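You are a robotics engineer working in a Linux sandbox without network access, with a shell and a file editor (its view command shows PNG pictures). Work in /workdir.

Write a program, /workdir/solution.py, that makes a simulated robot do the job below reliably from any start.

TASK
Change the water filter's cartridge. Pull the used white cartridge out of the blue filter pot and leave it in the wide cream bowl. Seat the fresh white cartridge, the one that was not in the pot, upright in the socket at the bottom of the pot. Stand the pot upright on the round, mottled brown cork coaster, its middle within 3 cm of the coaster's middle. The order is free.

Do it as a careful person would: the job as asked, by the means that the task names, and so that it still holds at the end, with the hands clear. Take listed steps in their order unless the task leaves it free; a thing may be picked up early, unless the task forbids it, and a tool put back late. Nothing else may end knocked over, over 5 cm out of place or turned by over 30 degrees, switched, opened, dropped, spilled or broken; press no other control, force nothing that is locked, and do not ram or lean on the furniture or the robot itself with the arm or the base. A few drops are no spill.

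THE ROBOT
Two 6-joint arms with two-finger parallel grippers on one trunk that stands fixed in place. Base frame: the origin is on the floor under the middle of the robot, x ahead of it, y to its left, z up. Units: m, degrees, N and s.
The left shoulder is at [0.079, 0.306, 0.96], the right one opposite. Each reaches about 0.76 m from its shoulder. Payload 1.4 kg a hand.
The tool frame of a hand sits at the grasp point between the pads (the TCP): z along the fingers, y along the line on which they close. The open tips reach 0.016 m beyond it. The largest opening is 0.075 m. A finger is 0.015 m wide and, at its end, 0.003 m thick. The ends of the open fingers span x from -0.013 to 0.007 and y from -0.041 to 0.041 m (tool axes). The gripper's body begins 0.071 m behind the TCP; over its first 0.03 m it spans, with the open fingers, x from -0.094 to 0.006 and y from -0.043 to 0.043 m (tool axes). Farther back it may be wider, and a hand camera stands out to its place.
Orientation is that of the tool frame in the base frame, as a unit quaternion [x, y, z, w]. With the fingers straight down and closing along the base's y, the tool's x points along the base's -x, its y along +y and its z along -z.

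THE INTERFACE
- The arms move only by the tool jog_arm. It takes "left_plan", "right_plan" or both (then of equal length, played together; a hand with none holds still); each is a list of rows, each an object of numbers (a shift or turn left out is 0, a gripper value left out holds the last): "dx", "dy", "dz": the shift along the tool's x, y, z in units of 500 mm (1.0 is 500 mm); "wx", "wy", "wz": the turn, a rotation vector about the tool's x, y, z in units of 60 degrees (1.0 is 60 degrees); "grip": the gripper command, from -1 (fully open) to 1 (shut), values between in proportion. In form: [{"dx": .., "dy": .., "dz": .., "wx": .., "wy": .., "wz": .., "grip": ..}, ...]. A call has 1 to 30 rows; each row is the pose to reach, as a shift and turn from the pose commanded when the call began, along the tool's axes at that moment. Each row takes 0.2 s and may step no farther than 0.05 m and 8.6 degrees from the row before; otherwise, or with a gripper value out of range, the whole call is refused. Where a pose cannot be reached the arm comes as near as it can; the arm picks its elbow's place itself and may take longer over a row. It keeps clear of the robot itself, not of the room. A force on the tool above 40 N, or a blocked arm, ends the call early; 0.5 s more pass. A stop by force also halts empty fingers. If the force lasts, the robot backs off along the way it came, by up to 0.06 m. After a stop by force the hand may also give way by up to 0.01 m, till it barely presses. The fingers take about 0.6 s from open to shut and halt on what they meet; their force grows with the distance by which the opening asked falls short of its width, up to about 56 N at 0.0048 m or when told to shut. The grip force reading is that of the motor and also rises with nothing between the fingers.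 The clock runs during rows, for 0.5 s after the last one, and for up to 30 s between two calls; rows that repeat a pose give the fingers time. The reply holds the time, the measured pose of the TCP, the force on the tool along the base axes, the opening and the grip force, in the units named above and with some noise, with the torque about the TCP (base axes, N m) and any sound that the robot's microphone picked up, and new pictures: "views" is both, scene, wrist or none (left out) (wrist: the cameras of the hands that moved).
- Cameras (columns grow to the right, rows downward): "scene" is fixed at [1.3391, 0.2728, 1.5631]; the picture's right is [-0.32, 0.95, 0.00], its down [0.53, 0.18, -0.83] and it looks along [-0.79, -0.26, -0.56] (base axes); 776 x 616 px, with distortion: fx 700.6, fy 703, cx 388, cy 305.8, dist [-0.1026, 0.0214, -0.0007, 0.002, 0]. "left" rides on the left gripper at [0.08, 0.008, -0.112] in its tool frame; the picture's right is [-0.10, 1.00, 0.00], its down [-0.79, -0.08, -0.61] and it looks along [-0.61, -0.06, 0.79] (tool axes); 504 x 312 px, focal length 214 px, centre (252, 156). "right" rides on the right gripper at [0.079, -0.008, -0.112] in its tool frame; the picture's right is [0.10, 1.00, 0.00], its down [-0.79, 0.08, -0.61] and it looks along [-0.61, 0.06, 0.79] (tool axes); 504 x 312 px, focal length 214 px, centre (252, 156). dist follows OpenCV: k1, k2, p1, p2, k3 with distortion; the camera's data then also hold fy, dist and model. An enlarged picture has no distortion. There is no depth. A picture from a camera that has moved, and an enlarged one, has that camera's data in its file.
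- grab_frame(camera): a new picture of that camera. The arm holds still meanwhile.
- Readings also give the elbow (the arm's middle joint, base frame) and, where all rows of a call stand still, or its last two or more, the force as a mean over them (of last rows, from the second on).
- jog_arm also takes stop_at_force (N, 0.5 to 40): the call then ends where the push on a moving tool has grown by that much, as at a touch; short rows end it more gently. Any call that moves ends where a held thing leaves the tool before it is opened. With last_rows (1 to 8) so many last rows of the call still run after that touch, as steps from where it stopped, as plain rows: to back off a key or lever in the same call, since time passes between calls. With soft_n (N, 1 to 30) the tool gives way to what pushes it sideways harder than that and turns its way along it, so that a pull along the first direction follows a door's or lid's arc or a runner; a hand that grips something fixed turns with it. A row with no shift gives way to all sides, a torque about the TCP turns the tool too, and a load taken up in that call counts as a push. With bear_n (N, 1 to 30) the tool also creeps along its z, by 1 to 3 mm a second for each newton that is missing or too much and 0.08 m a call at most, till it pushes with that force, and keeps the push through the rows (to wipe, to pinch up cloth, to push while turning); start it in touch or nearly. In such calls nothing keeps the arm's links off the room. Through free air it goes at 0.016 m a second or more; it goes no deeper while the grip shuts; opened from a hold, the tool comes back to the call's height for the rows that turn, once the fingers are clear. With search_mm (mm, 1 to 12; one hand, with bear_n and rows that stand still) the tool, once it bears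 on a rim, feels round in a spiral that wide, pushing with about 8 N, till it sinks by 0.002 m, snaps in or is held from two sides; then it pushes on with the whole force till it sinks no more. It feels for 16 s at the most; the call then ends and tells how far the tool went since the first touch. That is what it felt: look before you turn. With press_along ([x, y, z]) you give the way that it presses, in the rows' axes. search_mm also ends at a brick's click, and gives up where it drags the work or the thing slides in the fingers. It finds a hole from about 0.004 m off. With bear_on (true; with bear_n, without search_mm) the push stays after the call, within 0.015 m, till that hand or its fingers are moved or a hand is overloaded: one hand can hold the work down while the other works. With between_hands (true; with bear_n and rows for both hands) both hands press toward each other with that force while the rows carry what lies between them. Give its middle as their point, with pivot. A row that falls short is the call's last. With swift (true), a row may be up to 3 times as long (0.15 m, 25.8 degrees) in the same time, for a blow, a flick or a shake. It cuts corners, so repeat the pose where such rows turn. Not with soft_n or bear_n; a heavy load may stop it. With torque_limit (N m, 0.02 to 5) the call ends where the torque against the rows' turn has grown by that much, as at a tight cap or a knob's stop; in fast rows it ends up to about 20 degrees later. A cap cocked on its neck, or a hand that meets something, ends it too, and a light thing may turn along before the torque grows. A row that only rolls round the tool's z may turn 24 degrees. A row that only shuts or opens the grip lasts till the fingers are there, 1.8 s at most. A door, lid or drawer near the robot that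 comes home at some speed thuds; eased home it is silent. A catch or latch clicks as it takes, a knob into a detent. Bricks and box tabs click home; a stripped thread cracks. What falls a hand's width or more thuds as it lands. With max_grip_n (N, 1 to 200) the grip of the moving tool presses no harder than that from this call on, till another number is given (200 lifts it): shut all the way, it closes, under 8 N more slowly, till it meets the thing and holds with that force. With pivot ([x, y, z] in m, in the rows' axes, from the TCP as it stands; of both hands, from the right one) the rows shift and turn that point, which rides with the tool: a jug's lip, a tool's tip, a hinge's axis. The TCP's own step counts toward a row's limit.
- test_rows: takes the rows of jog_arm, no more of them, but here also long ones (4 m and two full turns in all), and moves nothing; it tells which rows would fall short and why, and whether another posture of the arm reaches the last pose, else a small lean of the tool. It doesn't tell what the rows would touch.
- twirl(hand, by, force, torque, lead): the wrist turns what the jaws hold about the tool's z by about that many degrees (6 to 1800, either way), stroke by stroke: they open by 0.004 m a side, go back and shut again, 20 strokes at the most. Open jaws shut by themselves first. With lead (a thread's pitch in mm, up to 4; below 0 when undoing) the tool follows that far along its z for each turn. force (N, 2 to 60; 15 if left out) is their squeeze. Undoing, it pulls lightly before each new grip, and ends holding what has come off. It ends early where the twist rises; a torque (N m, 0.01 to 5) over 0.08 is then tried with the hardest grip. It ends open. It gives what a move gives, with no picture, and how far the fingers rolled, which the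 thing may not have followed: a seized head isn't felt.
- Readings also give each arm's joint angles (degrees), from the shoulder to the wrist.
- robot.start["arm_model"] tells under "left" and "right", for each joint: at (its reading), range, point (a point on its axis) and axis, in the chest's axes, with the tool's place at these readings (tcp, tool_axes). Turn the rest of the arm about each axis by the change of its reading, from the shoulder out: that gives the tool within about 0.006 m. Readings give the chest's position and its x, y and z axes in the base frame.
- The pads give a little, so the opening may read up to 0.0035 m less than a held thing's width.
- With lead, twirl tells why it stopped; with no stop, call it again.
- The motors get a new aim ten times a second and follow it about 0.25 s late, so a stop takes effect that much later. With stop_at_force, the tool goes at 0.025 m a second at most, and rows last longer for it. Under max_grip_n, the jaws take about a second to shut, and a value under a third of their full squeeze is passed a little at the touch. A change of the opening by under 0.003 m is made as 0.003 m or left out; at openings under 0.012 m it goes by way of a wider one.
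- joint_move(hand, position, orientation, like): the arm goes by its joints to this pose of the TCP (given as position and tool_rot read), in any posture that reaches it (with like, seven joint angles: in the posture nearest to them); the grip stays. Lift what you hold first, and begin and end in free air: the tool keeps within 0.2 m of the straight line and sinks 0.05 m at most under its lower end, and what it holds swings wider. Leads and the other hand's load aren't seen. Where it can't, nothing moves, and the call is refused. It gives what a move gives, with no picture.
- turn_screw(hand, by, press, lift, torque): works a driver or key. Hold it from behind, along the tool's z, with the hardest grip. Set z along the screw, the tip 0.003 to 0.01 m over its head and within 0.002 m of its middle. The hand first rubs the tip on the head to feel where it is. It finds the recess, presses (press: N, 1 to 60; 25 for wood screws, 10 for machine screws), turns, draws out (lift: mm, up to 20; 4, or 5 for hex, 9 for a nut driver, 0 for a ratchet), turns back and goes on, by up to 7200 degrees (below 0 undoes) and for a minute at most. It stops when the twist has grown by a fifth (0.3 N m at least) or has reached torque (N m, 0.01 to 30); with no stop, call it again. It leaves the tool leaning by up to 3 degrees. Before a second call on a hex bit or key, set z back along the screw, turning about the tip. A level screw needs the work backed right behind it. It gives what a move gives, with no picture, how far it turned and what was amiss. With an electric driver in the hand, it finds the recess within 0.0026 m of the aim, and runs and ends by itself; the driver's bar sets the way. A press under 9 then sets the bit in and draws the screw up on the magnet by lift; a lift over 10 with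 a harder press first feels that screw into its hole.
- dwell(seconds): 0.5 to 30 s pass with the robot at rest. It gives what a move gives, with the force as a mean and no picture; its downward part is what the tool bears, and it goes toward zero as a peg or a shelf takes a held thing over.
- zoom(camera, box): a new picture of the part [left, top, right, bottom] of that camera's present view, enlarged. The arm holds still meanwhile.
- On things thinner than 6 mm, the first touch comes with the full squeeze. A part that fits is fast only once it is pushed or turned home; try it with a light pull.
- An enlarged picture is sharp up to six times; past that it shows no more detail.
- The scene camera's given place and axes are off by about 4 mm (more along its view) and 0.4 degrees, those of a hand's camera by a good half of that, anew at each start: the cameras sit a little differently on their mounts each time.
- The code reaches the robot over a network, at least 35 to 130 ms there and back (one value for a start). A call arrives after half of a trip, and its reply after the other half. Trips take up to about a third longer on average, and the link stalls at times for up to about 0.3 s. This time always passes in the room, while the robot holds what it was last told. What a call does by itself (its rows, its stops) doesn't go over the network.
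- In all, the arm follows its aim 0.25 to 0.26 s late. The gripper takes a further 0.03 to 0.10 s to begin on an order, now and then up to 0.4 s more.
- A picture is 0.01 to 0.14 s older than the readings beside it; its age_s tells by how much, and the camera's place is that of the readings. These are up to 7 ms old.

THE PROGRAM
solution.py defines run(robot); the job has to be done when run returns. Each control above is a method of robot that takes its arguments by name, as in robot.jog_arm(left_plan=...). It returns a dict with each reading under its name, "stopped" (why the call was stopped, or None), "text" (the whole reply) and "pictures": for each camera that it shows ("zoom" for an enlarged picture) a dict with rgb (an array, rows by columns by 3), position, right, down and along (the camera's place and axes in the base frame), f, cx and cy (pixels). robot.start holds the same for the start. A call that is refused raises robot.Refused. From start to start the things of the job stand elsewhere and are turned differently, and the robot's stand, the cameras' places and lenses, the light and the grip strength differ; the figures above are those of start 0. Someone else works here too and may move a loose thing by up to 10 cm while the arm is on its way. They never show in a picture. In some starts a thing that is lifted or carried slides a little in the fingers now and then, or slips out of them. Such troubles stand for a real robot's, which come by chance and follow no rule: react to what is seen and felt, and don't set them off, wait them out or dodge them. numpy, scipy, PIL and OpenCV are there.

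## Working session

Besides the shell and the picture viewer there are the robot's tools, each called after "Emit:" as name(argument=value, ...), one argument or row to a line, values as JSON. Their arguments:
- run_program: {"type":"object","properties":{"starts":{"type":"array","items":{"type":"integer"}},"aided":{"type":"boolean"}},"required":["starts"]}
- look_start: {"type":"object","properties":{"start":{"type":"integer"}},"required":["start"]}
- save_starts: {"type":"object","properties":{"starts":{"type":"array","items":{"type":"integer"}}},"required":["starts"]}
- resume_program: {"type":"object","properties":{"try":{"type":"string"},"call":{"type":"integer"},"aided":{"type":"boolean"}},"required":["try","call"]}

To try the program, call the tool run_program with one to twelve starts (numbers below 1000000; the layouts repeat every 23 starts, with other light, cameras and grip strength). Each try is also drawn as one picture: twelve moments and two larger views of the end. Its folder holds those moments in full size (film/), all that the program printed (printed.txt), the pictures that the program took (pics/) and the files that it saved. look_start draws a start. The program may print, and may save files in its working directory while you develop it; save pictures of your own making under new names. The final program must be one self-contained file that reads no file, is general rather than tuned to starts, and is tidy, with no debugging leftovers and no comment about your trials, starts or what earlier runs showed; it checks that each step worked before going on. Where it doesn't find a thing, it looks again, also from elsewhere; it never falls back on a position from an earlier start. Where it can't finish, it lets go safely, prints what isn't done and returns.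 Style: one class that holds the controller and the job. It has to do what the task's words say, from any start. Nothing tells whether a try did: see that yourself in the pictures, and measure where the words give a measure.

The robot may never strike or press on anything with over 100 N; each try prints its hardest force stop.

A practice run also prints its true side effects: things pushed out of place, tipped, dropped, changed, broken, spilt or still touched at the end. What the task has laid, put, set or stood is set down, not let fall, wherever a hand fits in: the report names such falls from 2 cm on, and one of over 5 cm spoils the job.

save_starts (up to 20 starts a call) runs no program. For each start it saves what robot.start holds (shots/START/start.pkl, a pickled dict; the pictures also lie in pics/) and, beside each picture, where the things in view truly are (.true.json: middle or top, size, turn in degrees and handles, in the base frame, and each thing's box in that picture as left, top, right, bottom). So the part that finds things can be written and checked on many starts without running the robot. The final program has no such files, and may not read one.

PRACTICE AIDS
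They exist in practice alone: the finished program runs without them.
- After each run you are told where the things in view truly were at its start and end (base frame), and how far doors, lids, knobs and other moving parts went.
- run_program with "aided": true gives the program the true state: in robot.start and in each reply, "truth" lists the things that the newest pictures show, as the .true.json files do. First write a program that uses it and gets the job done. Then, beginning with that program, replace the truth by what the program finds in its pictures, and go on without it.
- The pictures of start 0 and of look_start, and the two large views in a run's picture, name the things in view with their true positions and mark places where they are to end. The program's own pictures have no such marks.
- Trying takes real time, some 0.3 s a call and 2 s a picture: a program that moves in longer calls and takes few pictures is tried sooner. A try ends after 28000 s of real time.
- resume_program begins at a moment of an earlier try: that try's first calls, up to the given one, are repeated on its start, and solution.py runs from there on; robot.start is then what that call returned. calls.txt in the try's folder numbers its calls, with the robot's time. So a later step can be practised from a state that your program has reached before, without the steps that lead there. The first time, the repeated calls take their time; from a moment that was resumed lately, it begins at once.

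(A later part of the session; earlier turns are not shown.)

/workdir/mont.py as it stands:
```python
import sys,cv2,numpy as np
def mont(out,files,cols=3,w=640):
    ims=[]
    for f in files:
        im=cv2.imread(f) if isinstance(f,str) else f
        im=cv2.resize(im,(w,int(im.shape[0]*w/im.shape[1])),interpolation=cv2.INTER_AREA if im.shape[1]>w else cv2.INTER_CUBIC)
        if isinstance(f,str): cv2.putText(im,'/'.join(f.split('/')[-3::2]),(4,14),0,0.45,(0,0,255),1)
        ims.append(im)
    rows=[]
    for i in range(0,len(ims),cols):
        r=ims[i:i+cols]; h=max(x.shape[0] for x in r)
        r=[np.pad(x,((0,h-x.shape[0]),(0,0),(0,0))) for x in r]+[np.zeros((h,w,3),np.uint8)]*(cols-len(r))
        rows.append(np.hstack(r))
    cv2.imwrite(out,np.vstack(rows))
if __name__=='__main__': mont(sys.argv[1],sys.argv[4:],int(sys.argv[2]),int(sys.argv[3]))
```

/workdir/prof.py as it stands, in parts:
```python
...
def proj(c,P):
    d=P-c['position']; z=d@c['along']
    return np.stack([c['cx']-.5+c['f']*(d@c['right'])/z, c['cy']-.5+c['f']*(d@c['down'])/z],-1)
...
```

View /workdir/tmp/a.png

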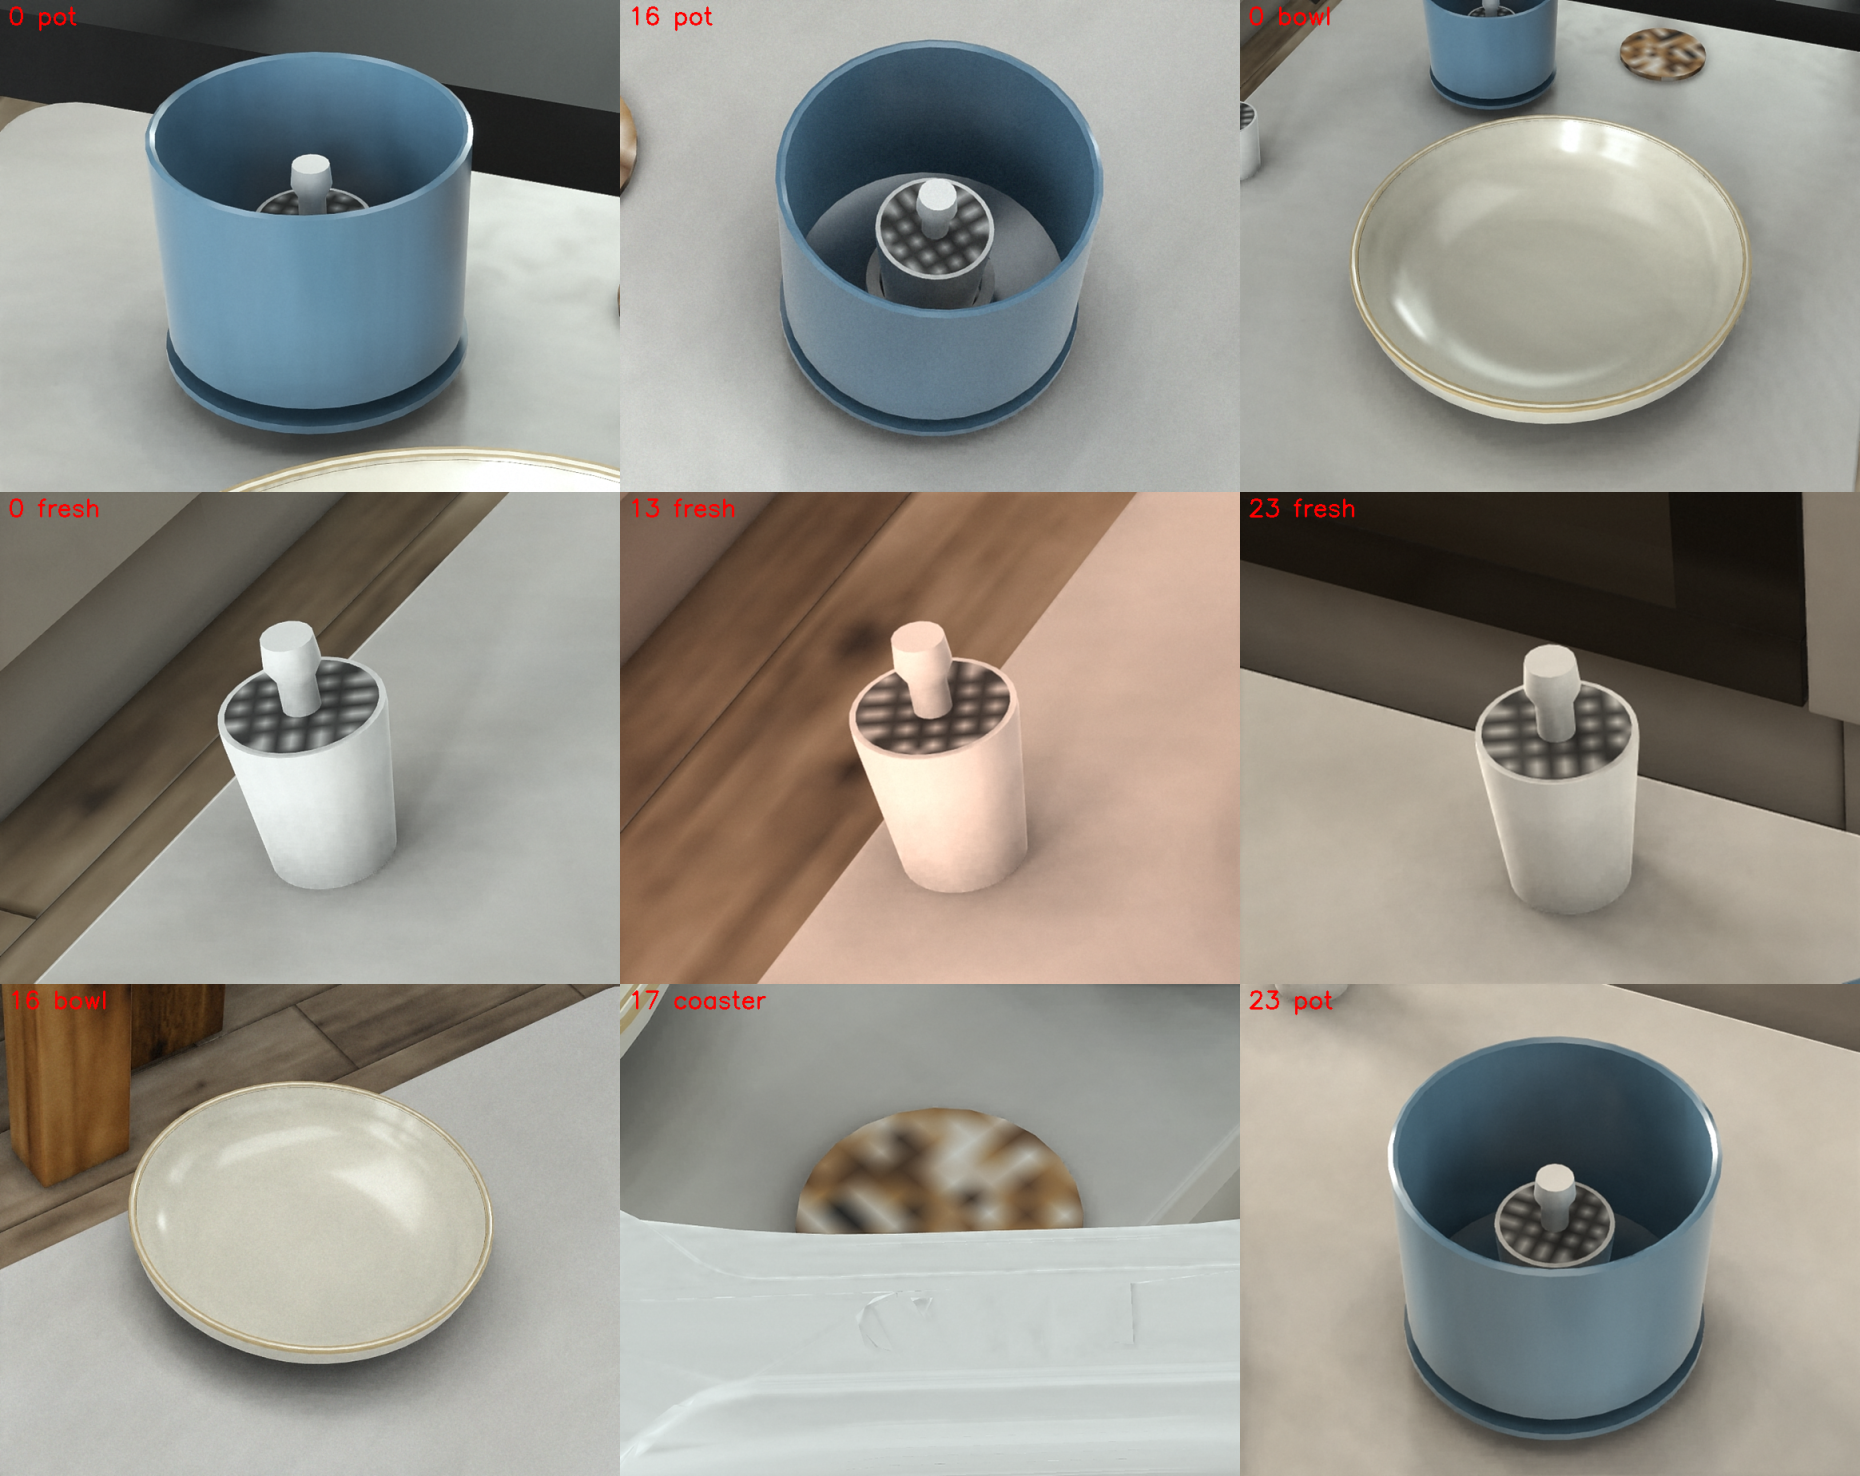

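```bash
cd /workdir; mkdir -p src; cat > src/a_head.py <<'EOF'
"""Change the water filter's cartridge and stand the pot on the cork coaster.

All things are solids of revolution. They are found by fitting their outlines to the pictures:
roughly with the scene camera, then with the camera of the hand that is about to touch them.
Lengths are in metres; angles are in degrees unless they are joint angles (radians).
"""
import itertools
from types import SimpleNamespace as Record

import cv2
import numpy as np
from scipy.spatial.transform import Rotation

UP = np.array([0.0, 0.0, 1.0])
HANDS = ("left", "right")
COUNTER_Z = 0.914

# A shape has an outer and an inner profile (heights, radii) and the edges that it shows.
# A ring is (radius, height, arc, cue), a side (radius, height, radius, height, cue);
# the cue tells how the picture changes across that edge, going outward.
POT = Record(
    radius=0.067, height=0.124,
    outer=([0.0, 0.015, 0.017, 0.124], [0.058, 0.066, 0.064, 0.0665]),
    inner=([0.018, 0.019, 0.124], [0.0, 0.060, 0.063]),
    rings=[(0.0665, 0.123, "far", "less blue"), (0.063, 0.124, "all", "lighter"),
           (0.0665, 0.014, "near", "less blue")],
    sides=[(0.0645, 0.030, 0.0665, 0.120, "less blue")])
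CARTRIDGE = Record(
    radius=0.026, height=0.088,
    outer=([0.0, 0.060, 0.0601, 0.072, 0.077, 0.088], [0.020, 0.026, 0.006, 0.006, 0.009, 0.008]),
    inner=None,
    rings=[(0.0243, 0.060, "all", "lighter"), (0.020, 0.0, "near", "any"), (0.008, 0.088, "far", "any")],
    sides=[(0.020, 0.0, 0.026, 0.060, "any"), (0.009, 0.077, 0.008, 0.088, "any")])
BOWL = Record(
    radius=0.158, height=0.067,
    outer=([0.0, 0.015, 0.035, 0.055, 0.067], [0.075, 0.110, 0.140, 0.154, 0.156]),
    inner=([0.010, 0.0101, 0.020, 0.035, 0.050, 0.067], [0.0, 0.070, 0.105, 0.130, 0.143, 0.151]),
    rings=[(0.156, 0.064, "all", "less warm")], sides=[])
COASTER = Record(
    radius=0.048, height=0.006, outer=([0.0, 0.006], [0.048, 0.048]), inner=None,
    rings=[(0.048, 0.006, "far", "less warm"), (0.048, 0.0, "near", "less warm")], sides=[])
EOF
cat > src/b_vision.py <<'EOF'


# ---------------------------------------------------------------- geometry

def unit(v):
    v = np.asarray(v, float)
    return v / np.maximum(np.linalg.norm(v, axis=-1, keepdims=True), 1e-12)


def turn(rotvec):
    return Rotation.from_rotvec(rotvec).as_matrix()


def rotvec(matrix):
    return Rotation.from_matrix(matrix).as_rotvec()


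def nearest_rotation(matrix):
    u, _, vt = np.linalg.svd(matrix)
    return u @ vt


def angle_between(a, b):
    return float(np.degrees(np.arccos(np.clip(unit(a) @ unit(b), -1, 1))))


def turn_onto(a, b):
    """The smallest rotation that takes direction a to direction b."""
    return turn(unit(np.cross(a, b)) * np.radians(angle_between(a, b)))


def heading(azimuth):
    return np.array([np.cos(np.radians(azimuth)), np.sin(np.radians(azimuth)), 0.0])


def flat_distance(a, b):
    return float(np.linalg.norm((np.asarray(a) - b)[:2]))


def body(shape, foot, axis=UP):
    """A shape placed with the middle of its foot at a point and its axis along a direction."""
    return Record(shape=shape, foot=np.array(foot, float), axis=unit(axis))


def cylindrical(thing, points):
    """Distance from a thing's axis and height above its foot."""
    d = points - thing.foot
    height = d @ thing.axis
    return np.sqrt(np.maximum((d * d).sum(-1) - height ** 2, 0)), height


def inside(thing, points, shrink=0.0):
    radius, height = cylindrical(thing, points)
    shape = thing.shape
    solid = (height > shrink) & (height < shape.height - shrink)
    solid &= radius < np.interp(height, *shape.outer) - shrink
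    if shape.inner:
        solid &= radius > np.interp(height, *shape.inner) - (height < shape.inner[0][0])
    return solid


# ---------------------------------------------------------------- pictures

def make_view(picture):
    axes = nearest_rotation(np.array([picture["right"], picture["down"], picture["along"]], float))
    rgb = np.asarray(picture["rgb"], np.float32)
    return Record(rgb=rgb, eye=np.array(picture["position"], float), axes=axes,
                  focal=np.array([picture["f"], picture.get("fy", picture["f"])]),
                  centre=np.array([picture["cx"], picture["cy"]]) - 0.5,
                  dist=picture.get("dist"), size=np.array(rgb.shape[1::-1]), slopes={}, mask=None)


def project(view, points):
    """Pixels of points; those behind or far beside the camera land outside the picture."""
    d = (np.asarray(points) - view.eye) @ view.axes.T
    x, y = (d[..., k] / np.maximum(d[..., 2], 1e-4) for k in (0, 1))
    if view.dist is not None:
        k1, k2, p1, p2, k3 = view.dist
        rr = np.minimum(x * x + y * y, 1.2)
        gain = 1 + rr * (k1 + rr * (k2 + rr * k3))
        x, y = (x * gain + 2 * p1 * x * y + p2 * (rr + 2 * x * x),
                y * gain + 2 * p2 * x * y + p1 * (rr + 2 * y * y))
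    return np.stack([x, y], -1) * view.focal + view.centre


def pixels_per_metre(view, point):
    return view.focal[0] / max((point - view.eye) @ view.axes[2], 0.02)


def in_picture(view, pixels, margin=2):
    return ((pixels > margin) & (pixels < view.size - 1 - margin)).all(-1)


def sample(image, pixels):
    """Bilinear samples of an image, zero outside it."""
    flat = np.clip(pixels, -9, 9999).reshape(-1, 2).astype(np.float32)
    grid = np.pad(flat, ((0, 512 - len(flat) % 512), (0, 0))).reshape(-1, 512, 2)
    values = cv2.remap(image, grid, None, cv2.INTER_LINEAR)
    return values.reshape(-1, *image.shape[2:])[:len(flat)].reshape(pixels.shape[:-1] + image.shape[2:])


def tones(view, blur):
    """Lightness, blueness and greenness on log scales, so that a colour cast only shifts them."""
    r, g, b = np.moveaxis(np.log(cv2.GaussianBlur(view.rgb, (0, 0), blur) + 14), -1, 0)
    return np.dstack([(r + g + b) / 3, b - r, g - (r + b) / 2])


def edge_strength(view, blur, pixels, normals, cues):
    """How plainly (0 to 1) the expected edge shows at pixels[i, ...] across normals[i]."""
    if blur not in view.slopes:
        image = tones(view, blur)
        gain = 2.5 * np.hypot(blur, 1.0) / 8
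        view.slopes[blur] = [cv2.Sobel(image, -1, dx, 1 - dx, scale=gain) for dx in (1, 0)]
    gx, gy = (sample(g, pixels) for g in view.slopes[blur])
    nx, ny = (normals[:, k].reshape((-1,) + (1,) * (gx.ndim - 1)) for k in (0, 1))
    across, along = gx * nx + gy * ny, gy * nx - gx * ny
    strength = np.zeros(pixels.shape[:-1], np.float32)
    for cue in set(cues):
        pick = cues == cue
        if cue == "any":
            step, skew = (np.linalg.norm(g[pick], axis=-1) for g in (across, along))
        else:
            channel, sign = {"lighter": (0, 1), "darker": (0, -1), "less blue": (1, -1), "less warm": (1, 1)}[cue]
            step, skew = np.maximum(sign * across[pick][..., channel], 0), along[pick][..., channel]
        strength[pick] = step / (step + 0.12) * step ** 2 / (step ** 2 + 2 * skew ** 2 + 1e-6)
    return strength


def outline(view, thing, others=(), count=48):
    """Visible points on a thing's edges, their outward normals in the picture and their cues."""
    axis, shape = thing.axis, thing.shape
    distance, eye_height = cylindrical(thing, view.eye)
    front = unit(view.eye - thing.foot - eye_height * axis)
    side = np.cross(axis, front)
    points, tangents, inward, cues = [], [], [], []
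    for radius, height, arc, cue in shape.rings:
        n = max(16, int(count * np.sqrt(radius / shape.radius)))
        angles = (np.arange(n) + 0.5) * 2 * np.pi / n
        nearness = np.cos(angles) - radius / max(distance, radius)
        if arc == "far" and eye_height < height:
            nearness = -nearness
        if arc == "all" and eye_height < height + 0.08 * distance:
            continue
        angles = angles[{"all": nearness < 9, "far": nearness < 0, "near": nearness > 0}[arc]]
        out = np.outer(np.cos(angles), front) + np.outer(np.sin(angles), side)
        points.append(thing.foot + height * axis + radius * out)
        tangents.append(np.cross(axis, out))
        inward.append(-out)
        cues += [cue] * len(angles)
    for r0, h0, r1, h1, cue in shape.sides:
        cosine = (r0 + (r1 - r0) / (h1 - h0) * (eye_height - h0)) / max(distance, 1e-6)
        if abs(cosine) > 0.9:
            continue
        share = np.linspace(0.1, 0.9, max(3, int(count / 4 * (h1 - h0) / shape.height)))
        for sign in (-1, 1):
            out = cosine * front + sign * np.sqrt(1 - cosine ** 2) * side
            run = (h1 - h0) * axis + (r1 - r0) * out
            points.append(thing.foot + h0 * axis + r0 * out + np.outer(share, run))
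            tangents.append(np.tile(unit(run), (len(share), 1)))
            inward.append(np.tile(-out, (len(share), 1)))
            cues += [cue] * len(share)
    if not points:
        return np.zeros((0, 3)), np.zeros((0, 2)), np.array(cues)
    points, tangents, inward = (np.vstack(a) for a in (points, tangents, inward))
    pixels = project(view, points)
    normals = unit(project(view, points + 1e-4 * tangents) - pixels)[:, ::-1] * [1, -1]
    normals *= -np.sign(((project(view, points + 1e-4 * inward) - pixels) * normals).sum(-1))[:, None]
    seen = visible(view, points, [thing, *others])
    return points[seen], normals[seen], np.array(cues)[seen]


def visible(view, points, things):
    """Which points lie in the picture and are hidden neither by the things nor by the view's mask."""
    pixels = project(view, points)
    seen = in_picture(view, pixels)
    if view.mask is not None:
        seen &= sample(view.mask, pixels) < 0.5
    reach = np.minimum(np.linalg.norm(view.eye - points, axis=-1), 0.3)
    rays = points[:, None] + (unit(view.eye - points) * reach[:, None])[:, None] * np.linspace(0.01, 1, 120)[:, None]
    for thing in things:
        seen &= ~inside(thing, rays, 0.0007).any(1)
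    return seen


def middle(thing):
    return thing.foot + thing.axis * thing.shape.height / 2


def slide_to_edges(view, thing, others, span):
    """Shift a thing across and along the line of sight, up to span, to where its outline fits best."""
    scale = pixels_per_metre(view, middle(thing))
    step = max(1.5, span * scale / 16)
    ticks = np.arange(-16, 17) * step
    ticks = ticks[np.abs(ticks) <= span * scale + 1]
    shifts = np.stack(np.meshgrid(ticks, ticks), -1).reshape(-1, 2)
    sight = middle(thing) - view.eye
    best = (-1.0, thing)
    for depth in (0.0, -0.4 * span, 0.4 * span):
        trial = body(thing.shape, thing.foot + depth * unit(sight), thing.axis)
        points, normals, cues = outline(view, trial, others)
        if len(points) < 8:
            continue
        pixels = project(view, points)[:, None] + shifts
        scores = edge_strength(view, round(0.7 * step, 0), pixels, normals, cues).mean(0)
        scores *= 1 - 0.1 * (shifts ** 2).sum(1) / (span * scale) ** 2
        k = np.argmax(scores)
        if scores[k] > best[0]:
            best = (scores[k], body(thing.shape, trial.foot + shifts[k] / scale @ view.axes[:2], thing.axis))
    return best[1]


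def fit(view, guess, others=(), span=0.02, shift_spread=(0.02, 0.02, 0.02), lean_spread=5.0):
    """Fit a thing's pose to the edges of a picture, near a guess that is trusted as the spreads say.

    The result also tells the share of its outline that the picture bears out (support)
    and the number of outline points in view (count).
    """
    thing = slide_to_edges(view, guess, others, span) if span else guess
    scale = pixels_per_metre(view, middle(thing))
    prior = 1 / np.r_[shift_spread, [np.radians(lean_spread)] * 3] ** 2
    fine = max(0.35, 0.0002 * scale)
    support, count = 0.0, 0
    for width in (0.006, 0.004, 0.003, 0.002, 0.0015, 0.0015):
        width = max(2.5, width * scale * max(1.0, thing.shape.radius / 0.06))
        points, normals, cues = outline(view, thing, others, 96)
        count = len(points)
        if count < 12:
            support = 0.0
            break
        pixels = project(view, points)
        offsets = np.linspace(-width, width, 41)
        strength = edge_strength(view, max(0.7, round(width / 6)),
                                 pixels[:, None] + offsets[:, None] * normals[:, None], normals, cues)
        peak = np.argmax(strength * (1 - 0.3 * (offsets / width) ** 2), axis=1)
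        top = strength[np.arange(count), peak]
        crest = np.maximum(strength - 0.85 * top[:, None], 0) * (np.abs(np.arange(41) - peak[:, None]) < 9) + 1e-9
        found = (crest * offsets).sum(1) / crest.sum(1)
        weight = np.clip((top - 0.08) / 0.3, 0, 1)
        shifting = np.stack([((project(view, points + 1e-4 * e) - pixels) * normals).sum(1) / 1e-4
                             for e in np.eye(3)], 1)
        slope = np.hstack([shifting, np.cross(points - middle(thing), shifting)])
        so_far = np.r_[middle(thing) - middle(guess), np.cross(guess.axis, thing.axis)]
        change = np.zeros(6)
        for tolerance in (width, width / 2, width / 4, width / 4):
            w = weight / (1 + ((found - slope @ change) / tolerance) ** 2) ** 2 / (4 * fine) ** 2
            change = np.linalg.solve(slope.T @ (slope * w[:, None]) + np.diag(prior),
                                     slope.T @ (w * found) - prior * so_far)
        axis = turn(change[3:]) @ thing.axis
        thing = body(thing.shape, middle(thing) + change[:3] - axis * thing.shape.height / 2, axis)
        support = float(np.mean((top > 0.15) & (np.abs(found - slope @ change) < width / 2.5)))
    return Record(**vars(body(thing.shape, thing.foot, thing.axis)), support=support, count=count)
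EOF
cat > dev.py <<'EOF'
import pickle,json,glob,copy
exec(open('src/a_head.py').read()+open('src/b_vision.py').read())
from mont import mont
def draw(view,things,others=(),scale=1,txt=''):
    im=cv2.resize(view.rgb[:,:,::-1].astype(np.uint8),None,fx=scale,fy=scale,interpolation=cv2.INTER_CUBIC)
    for t in things:
        P,N,C=outline(view,t,[o for o in others if o is not t],96)
        for u in project(view,P): cv2.circle(im,tuple(int(x) for x in ((u+.5)*scale-.5)*16),16,(0,0,255),-1,cv2.LINE_AA,4)
    cv2.putText(im,txt,(5,20),0,0.6,(0,255,0),2)
    return im
def tbody(t):
    sh={'w':POT,'s':BOWL,'c':COASTER,'f':CARTRIDGE}[t['name'][0]]
    return body(sh,[*t['centre'][:2],t['foot_top_z'][0]])
EOF
cat > t1.py <<'EOF'
from dev import *
from scipy.optimize import least_squares
ims=[]
D={st:pickle.load(open(f'runs/007_start{st}/zooms.pkl','rb')) for st in (0,2,5,9,13,16,17,23)}
for n in ('pot','fresh','bowl','coaster'):
  for st in D:
    c,t=D[st][n]; v=make_view(c); g=tbody(t)
    f=fit(v,g,span=0.02,shift_spread=(.02,.02,.02),lean_spread=1)
    f2=fit(v,g,span=0.02,shift_spread=(.02,.02,.0005),lean_spread=.3)
    d=f.foot-g.foot
    print(n,st,np.round(d*1e3,1),'depth %.1f'%(d@unit(g.foot-v.eye)*1e3),'%.2f'%f.support,f.count,'%.1f'%angle_between(f.axis,UP),'|',np.round((f2.foot-g.foot)*1e3,1),'%.2f'%f2.support)
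    if st in (0,16) and n!='coaster': ims.append(draw(v,[f]))
mont('tmp/a.png',ims,3,660)
EOF
time python3 t1.py
```

```text
pot 0 [22.4  9.7 15. ] depth -28.6 0.66 222 1.7 | [4.  1.9 0.3] 0.41
pot 2 [-3.8 -6.6 21.6] depth -22.0 0.68 222 1.9 | [-0.9  7.3  0. ] 0.51
pot 5 [ 9.5 10.8 14.9] depth -19.8 0.68 222 1.9 | [-5.3  2.8  0.4] 0.37
pot 9 [19.5  5.4 10.9] depth -21.0 0.57 222 1.4 | [10.8 -4.1  0.2] 0.53
pot 13 [14.4  8.5 13.5] depth -21.4 0.69 222 1.6 | [2.  2.8 0.2] 0.50
pot 16 [-7.6 -9.8 27.8] depth -30.3 0.67 222 2.4 | [1.9 0.3 0. ] 0.40
pot 17 [-10.8  12.   21.4] depth -26.4 0.68 222 1.9 | [ 3.9 -7.2  0.1] 0.47
pot 23 [-10.1  22.2  18.6] depth -29.9 0.68 222 1.2 | [-2.3  7.   0. ] 0.54
fresh 0 [ 4.3  0.7 -0.3] depth -2.7 0.94 189 0.8 | [4.4 0.7 0.1] 0.95
fresh 2 [ -0.8  12.6 -11.9] depth 16.2 0.94 193 0.6 | [-2.9  6.2 -0.1] 0.94
fresh 5 [-7.9 -0.3 -3.7] depth 6.9 0.94 189 0.8 | [-5.4  1.9 -0.1] 0.97
fresh 9 [ 5.2 -8.2 -5.4] depth 6.4 0.92 189 0.9 | [ 8.8 -2.6 -0.1] 0.92
fresh 13 [-2.9  0.  -5.4] depth 5.3 0.95 189 1.0 | [ 2.2  3.5 -0.1] 0.95
fresh 16 [  5.7   4.8 -11.7] depth 13.8 0.87 199 0.8 | [ 0.4  1.  -0. ] 0.93
fresh 17 [-0.7 -3.4  3.3] depth -0.4 0.92 189 0.7 | [ 2.9 -7.4  0. ] 0.83
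fresh 23 [-4.   5.  -5.9] depth -0.8 0.92 189 1.2 | [-6.9 10.2 -0. ] 0.92
bowl 0 [15.1  4.7 12.4] depth -19.8 1.00 52 0.5 | [7.6 4.5 0.1] 0.83
bowl 2 [-8.5 -5.2 11.7] depth -13.9 0.96 54 0.3 | [-3.4  2.5  0.1] 0.87
bowl 5 [ 3.3  3.6 11.6] depth -11.5 1.00 52 0.2 | [-2.5  0.5  0.2] 0.81
bowl 9 [12.4 -0.4  9.2] depth -12.5 1.00 52 0.3 | [10.3 -3.1  0.3] 0.83
bowl 13 [ 6.6  4.1 12.2] depth -14.2 1.00 54 0.2 | [0.8 0.3 0.1] 0.83
bowl 16 [-6.3 -7.4  7.2] depth -11.9 0.91 56 1.2 | [-3.6 -1.8  0. ] 0.80
bowl 17 [-12.    4.5  18.2] depth -21.8 0.91 54 0.6 | [-1.  -1.3  0.1] 0.69
bowl 23 [-11.8  11.9   6.8] depth -16.0 0.93 54 1.0 | [-7.   7.4  0.1] 0.81
coaster 0 [-1.   1.6 -4.6] depth 3.2 0.98 96 0.0 | [ 5.2  2.8 -0.2] 0.98
coaster 2 [-2.5 11.8 -8.1] depth 13.7 0.57 96 0.0 | [-2.6  4.7 -0. ] 0.54
coaster 5 [-12.1   0.9  -3.8] depth 11.6 0.95 96 0.1 | [-7.2  1.8 -0.1] 0.95
coaster 9 [ 2.4 -9.1 -9.4] depth 8.2 0.99 96 0.3 | [11.6 -4.  -0.2] 0.75
coaster 13 [-7.8 -0.1 -6.3] depth 10.0 0.97 96 0.3 | [-0.6  1.1 -0.1] 0.95
coaster 16 [ 1.2  4.2 -9.8] depth 10.6 0.97 96 0.2 | [-1.3 -1.3 -0.1] 0.90
coaster 17 [-0.5 -3.1  1.4] depth 0.2 0.52 96 0.1 | [ 0.3 -4.1  0. ] 0.52
coaster 23 [-3.2  5.7 -4.9] depth 0.8 0.99 96 0.4 | [-4.1  8.4 -0.2] 0.98
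real	0m4.247s
user	0m3.554s
sys	0m0.488s
```

View /workdir/tmp/a.png

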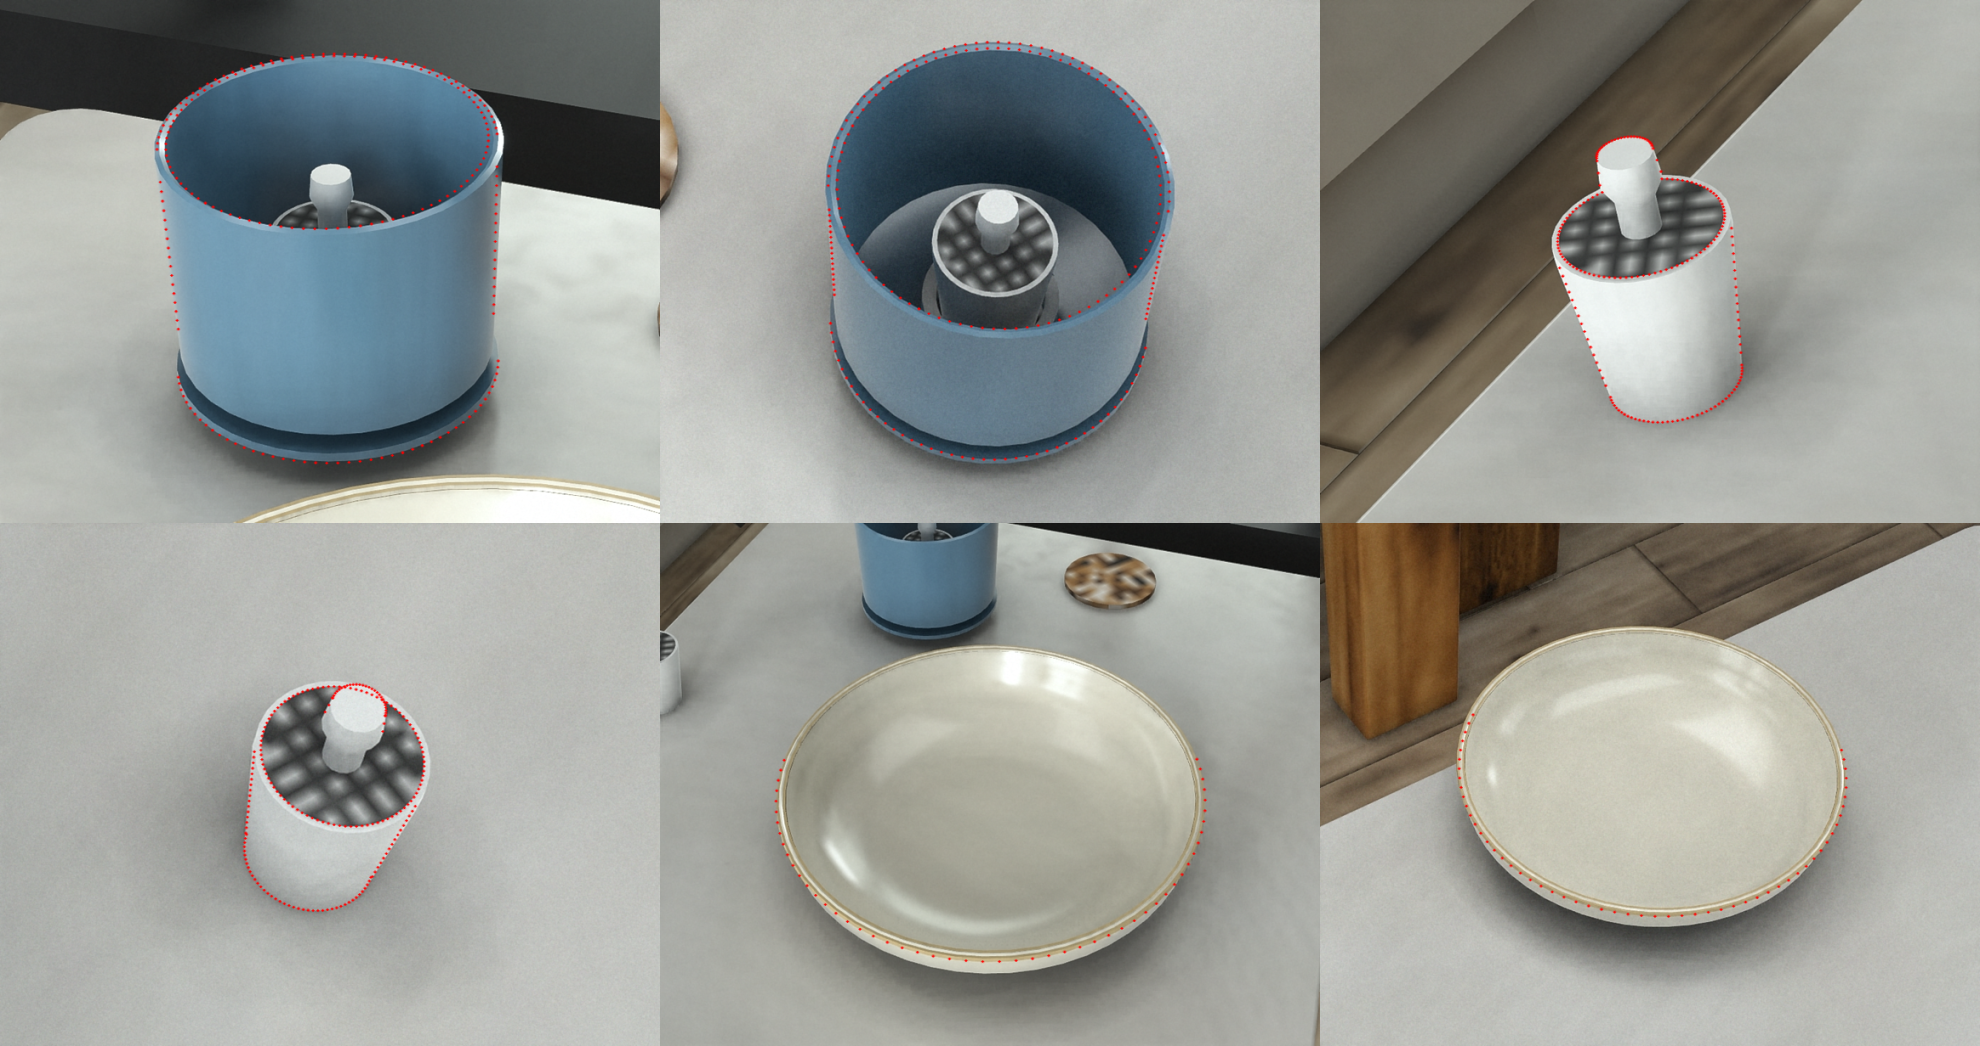

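```bash
cd /workdir; cat > t2.py <<'EOF'
from dev import *
from scipy.optimize import least_squares
D={st:pickle.load(open(f'runs/007_start{st}/zooms.pkl','rb')) for st in (0,2,5,9,13,16,17,23)}
# joint fit of pot dimensions, with a free shift per picture (depth held by a prior)
def curves(v,foot,x):
    ro,ri,hs,rs,rw0,rw1,ov,hr=x
    out=[]
    front=unit((v.eye-foot)*[1,1,0]); az=np.arctan2(front[1],front[0])
    def ring(r,h,a): 
        return foot+np.stack([r*(1-ov)*np.cos(a),r*(1+ov)*np.sin(a),h+0*a],1)
    for name,r,h,a,cue in [('ro',ro,hr,az+np.linspace(1.9,2*np.pi-1.9,40),'less blue'),('ri',ri,0.124,np.linspace(0,6.28,80),'lighter'),('rs',rs,hs,az+np.linspace(-1.3,1.3,40),'less blue')]:
        P=ring(r,h,a); T=ring(r,h,a+1e-3); u=project(v,P); n=unit(project(v,T)-u)[:,::-1]*[1,-1]; n*=np.sign(((u-project(v,foot+h*UP))*n).sum(1))[:,None]
        out.append((u,n,[cue]*len(u)))
    for sg in (-1,1):
        hh=np.linspace(0.045,0.11,15); U=[]
        for h in hh:
            a=az+sg*np.linspace(1.2,1.9,200); u=project(v,ring(rw0+(rw1-rw0)*(h-0.03)/0.09,h,a))
            ax=project(v,np.array([foot,foot+0.1*UP])); n=unit(ax[1]-ax[0])[::-1]*[1,-1]; n*=np.sign((u[100]-ax[0])@n)
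            U.append(u[np.argmax(u@n)])
        out.append((np.array(U),np.tile(n,(15,1)),['less blue']*15))
    return np.vstack([o[0] for o in out]),np.vstack([o[1] for o in out]),np.array(sum([o[2] for o in out],[]))
V=[];G=[];F=[]
for st in D:
    c,t=D[st]['pot']; v=make_view(c); g=tbody(t); V.append(v);G.append(g.foot)
    F.append(fit(v,g,shift_spread=(.02,.02,.0005),lean_spread=.3).foot)
x=np.r_[0.068,0.065,0.014,0.068,0.0665,0.068,0.02,0.123,np.ravel(F)]
for width in (14,10,6,4,3,3):
    M=[]
    for i,v in enumerate(V):
        u,n,c=curves(v,x[8+3*i:11+3*i],x[:8]); o=np.linspace(-width,width,41)
        s=edge_strength(v,1.0,u[:,None]+o[:,None]*n[:,None],n,c); k=s.argmax(1); M.append((u+o[k][:,None]*n,n,s.max(1)>0.15))
    def res(x):
        r=[]
        for i,v in enumerate(V):
            f=x[8+3*i:11+3*i]; u,n,c=curves(v,f,x[:8]); r+=[((u-M[i][0])*M[i][1]).sum(1)*M[i][2],[(f-G[i])@unit(G[i]-v.eye)/0.004]]
        return np.concatenate(r)
    o=least_squares(res,x,loss='soft_l1',f_scale=1,x_scale=0.001,max_nfev=6,diff_step=1e-4); x=o.x
    print(np.round(x[:8],4),np.median(np.abs(o.fun)))
print(np.round((x[8:].reshape(-1,3)-G)*1e3,1))
ims=[]
for i in (0,5,7):
    im=V[i].rgb[:,:,::-1].astype(np.uint8).copy()
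    for u in curves(V[i],x[8+3*i:11+3*i],x[:8])[0]: cv2.circle(im,tuple(int(a) for a in u*16),16,(0,0,255),-1,cv2.LINE_AA,4)
    ims.append(im)
mont('tmp/a.png',ims,3,660)
EOF
time python3 t2.py
```

```text
[0.0688 0.0664 0.0117 0.0656 0.066  0.0692 0.0046 0.1244] 2.1045093738823453
[ 0.0689  0.0659  0.0114  0.0657  0.066   0.0694 -0.0023  0.1242] 0.894303697323572
[ 0.0693  0.0658  0.0115  0.0656  0.0659  0.0694 -0.0024  0.1241] 0.7106795731515222
[ 0.069   0.0657  0.0114  0.0656  0.0659  0.0695 -0.0016  0.1247] 0.5864838789361746
[ 0.069   0.0657  0.0115  0.0657  0.0659  0.0695 -0.0011  0.1248] 0.5469949764737512
[ 0.0689  0.0657  0.0115  0.0658  0.0659  0.0695 -0.0008  0.1248] 0.5326904059935139
[[ 6.8  3.   1.8]
 [-2.4  6.6 -1.9]
 [-4.1  2.6  1.6]
 [ 6.1 -6.3 -4.4]
 [-3.  -0.1 -3.9]
 [-0.4  0.2 -0.5]
 [-2.9 -0.8  5. ]
 [-4.6  8.4 -0.5]]
real	0m16.941s
user	0m17.783s
sys	0m0.488s
```

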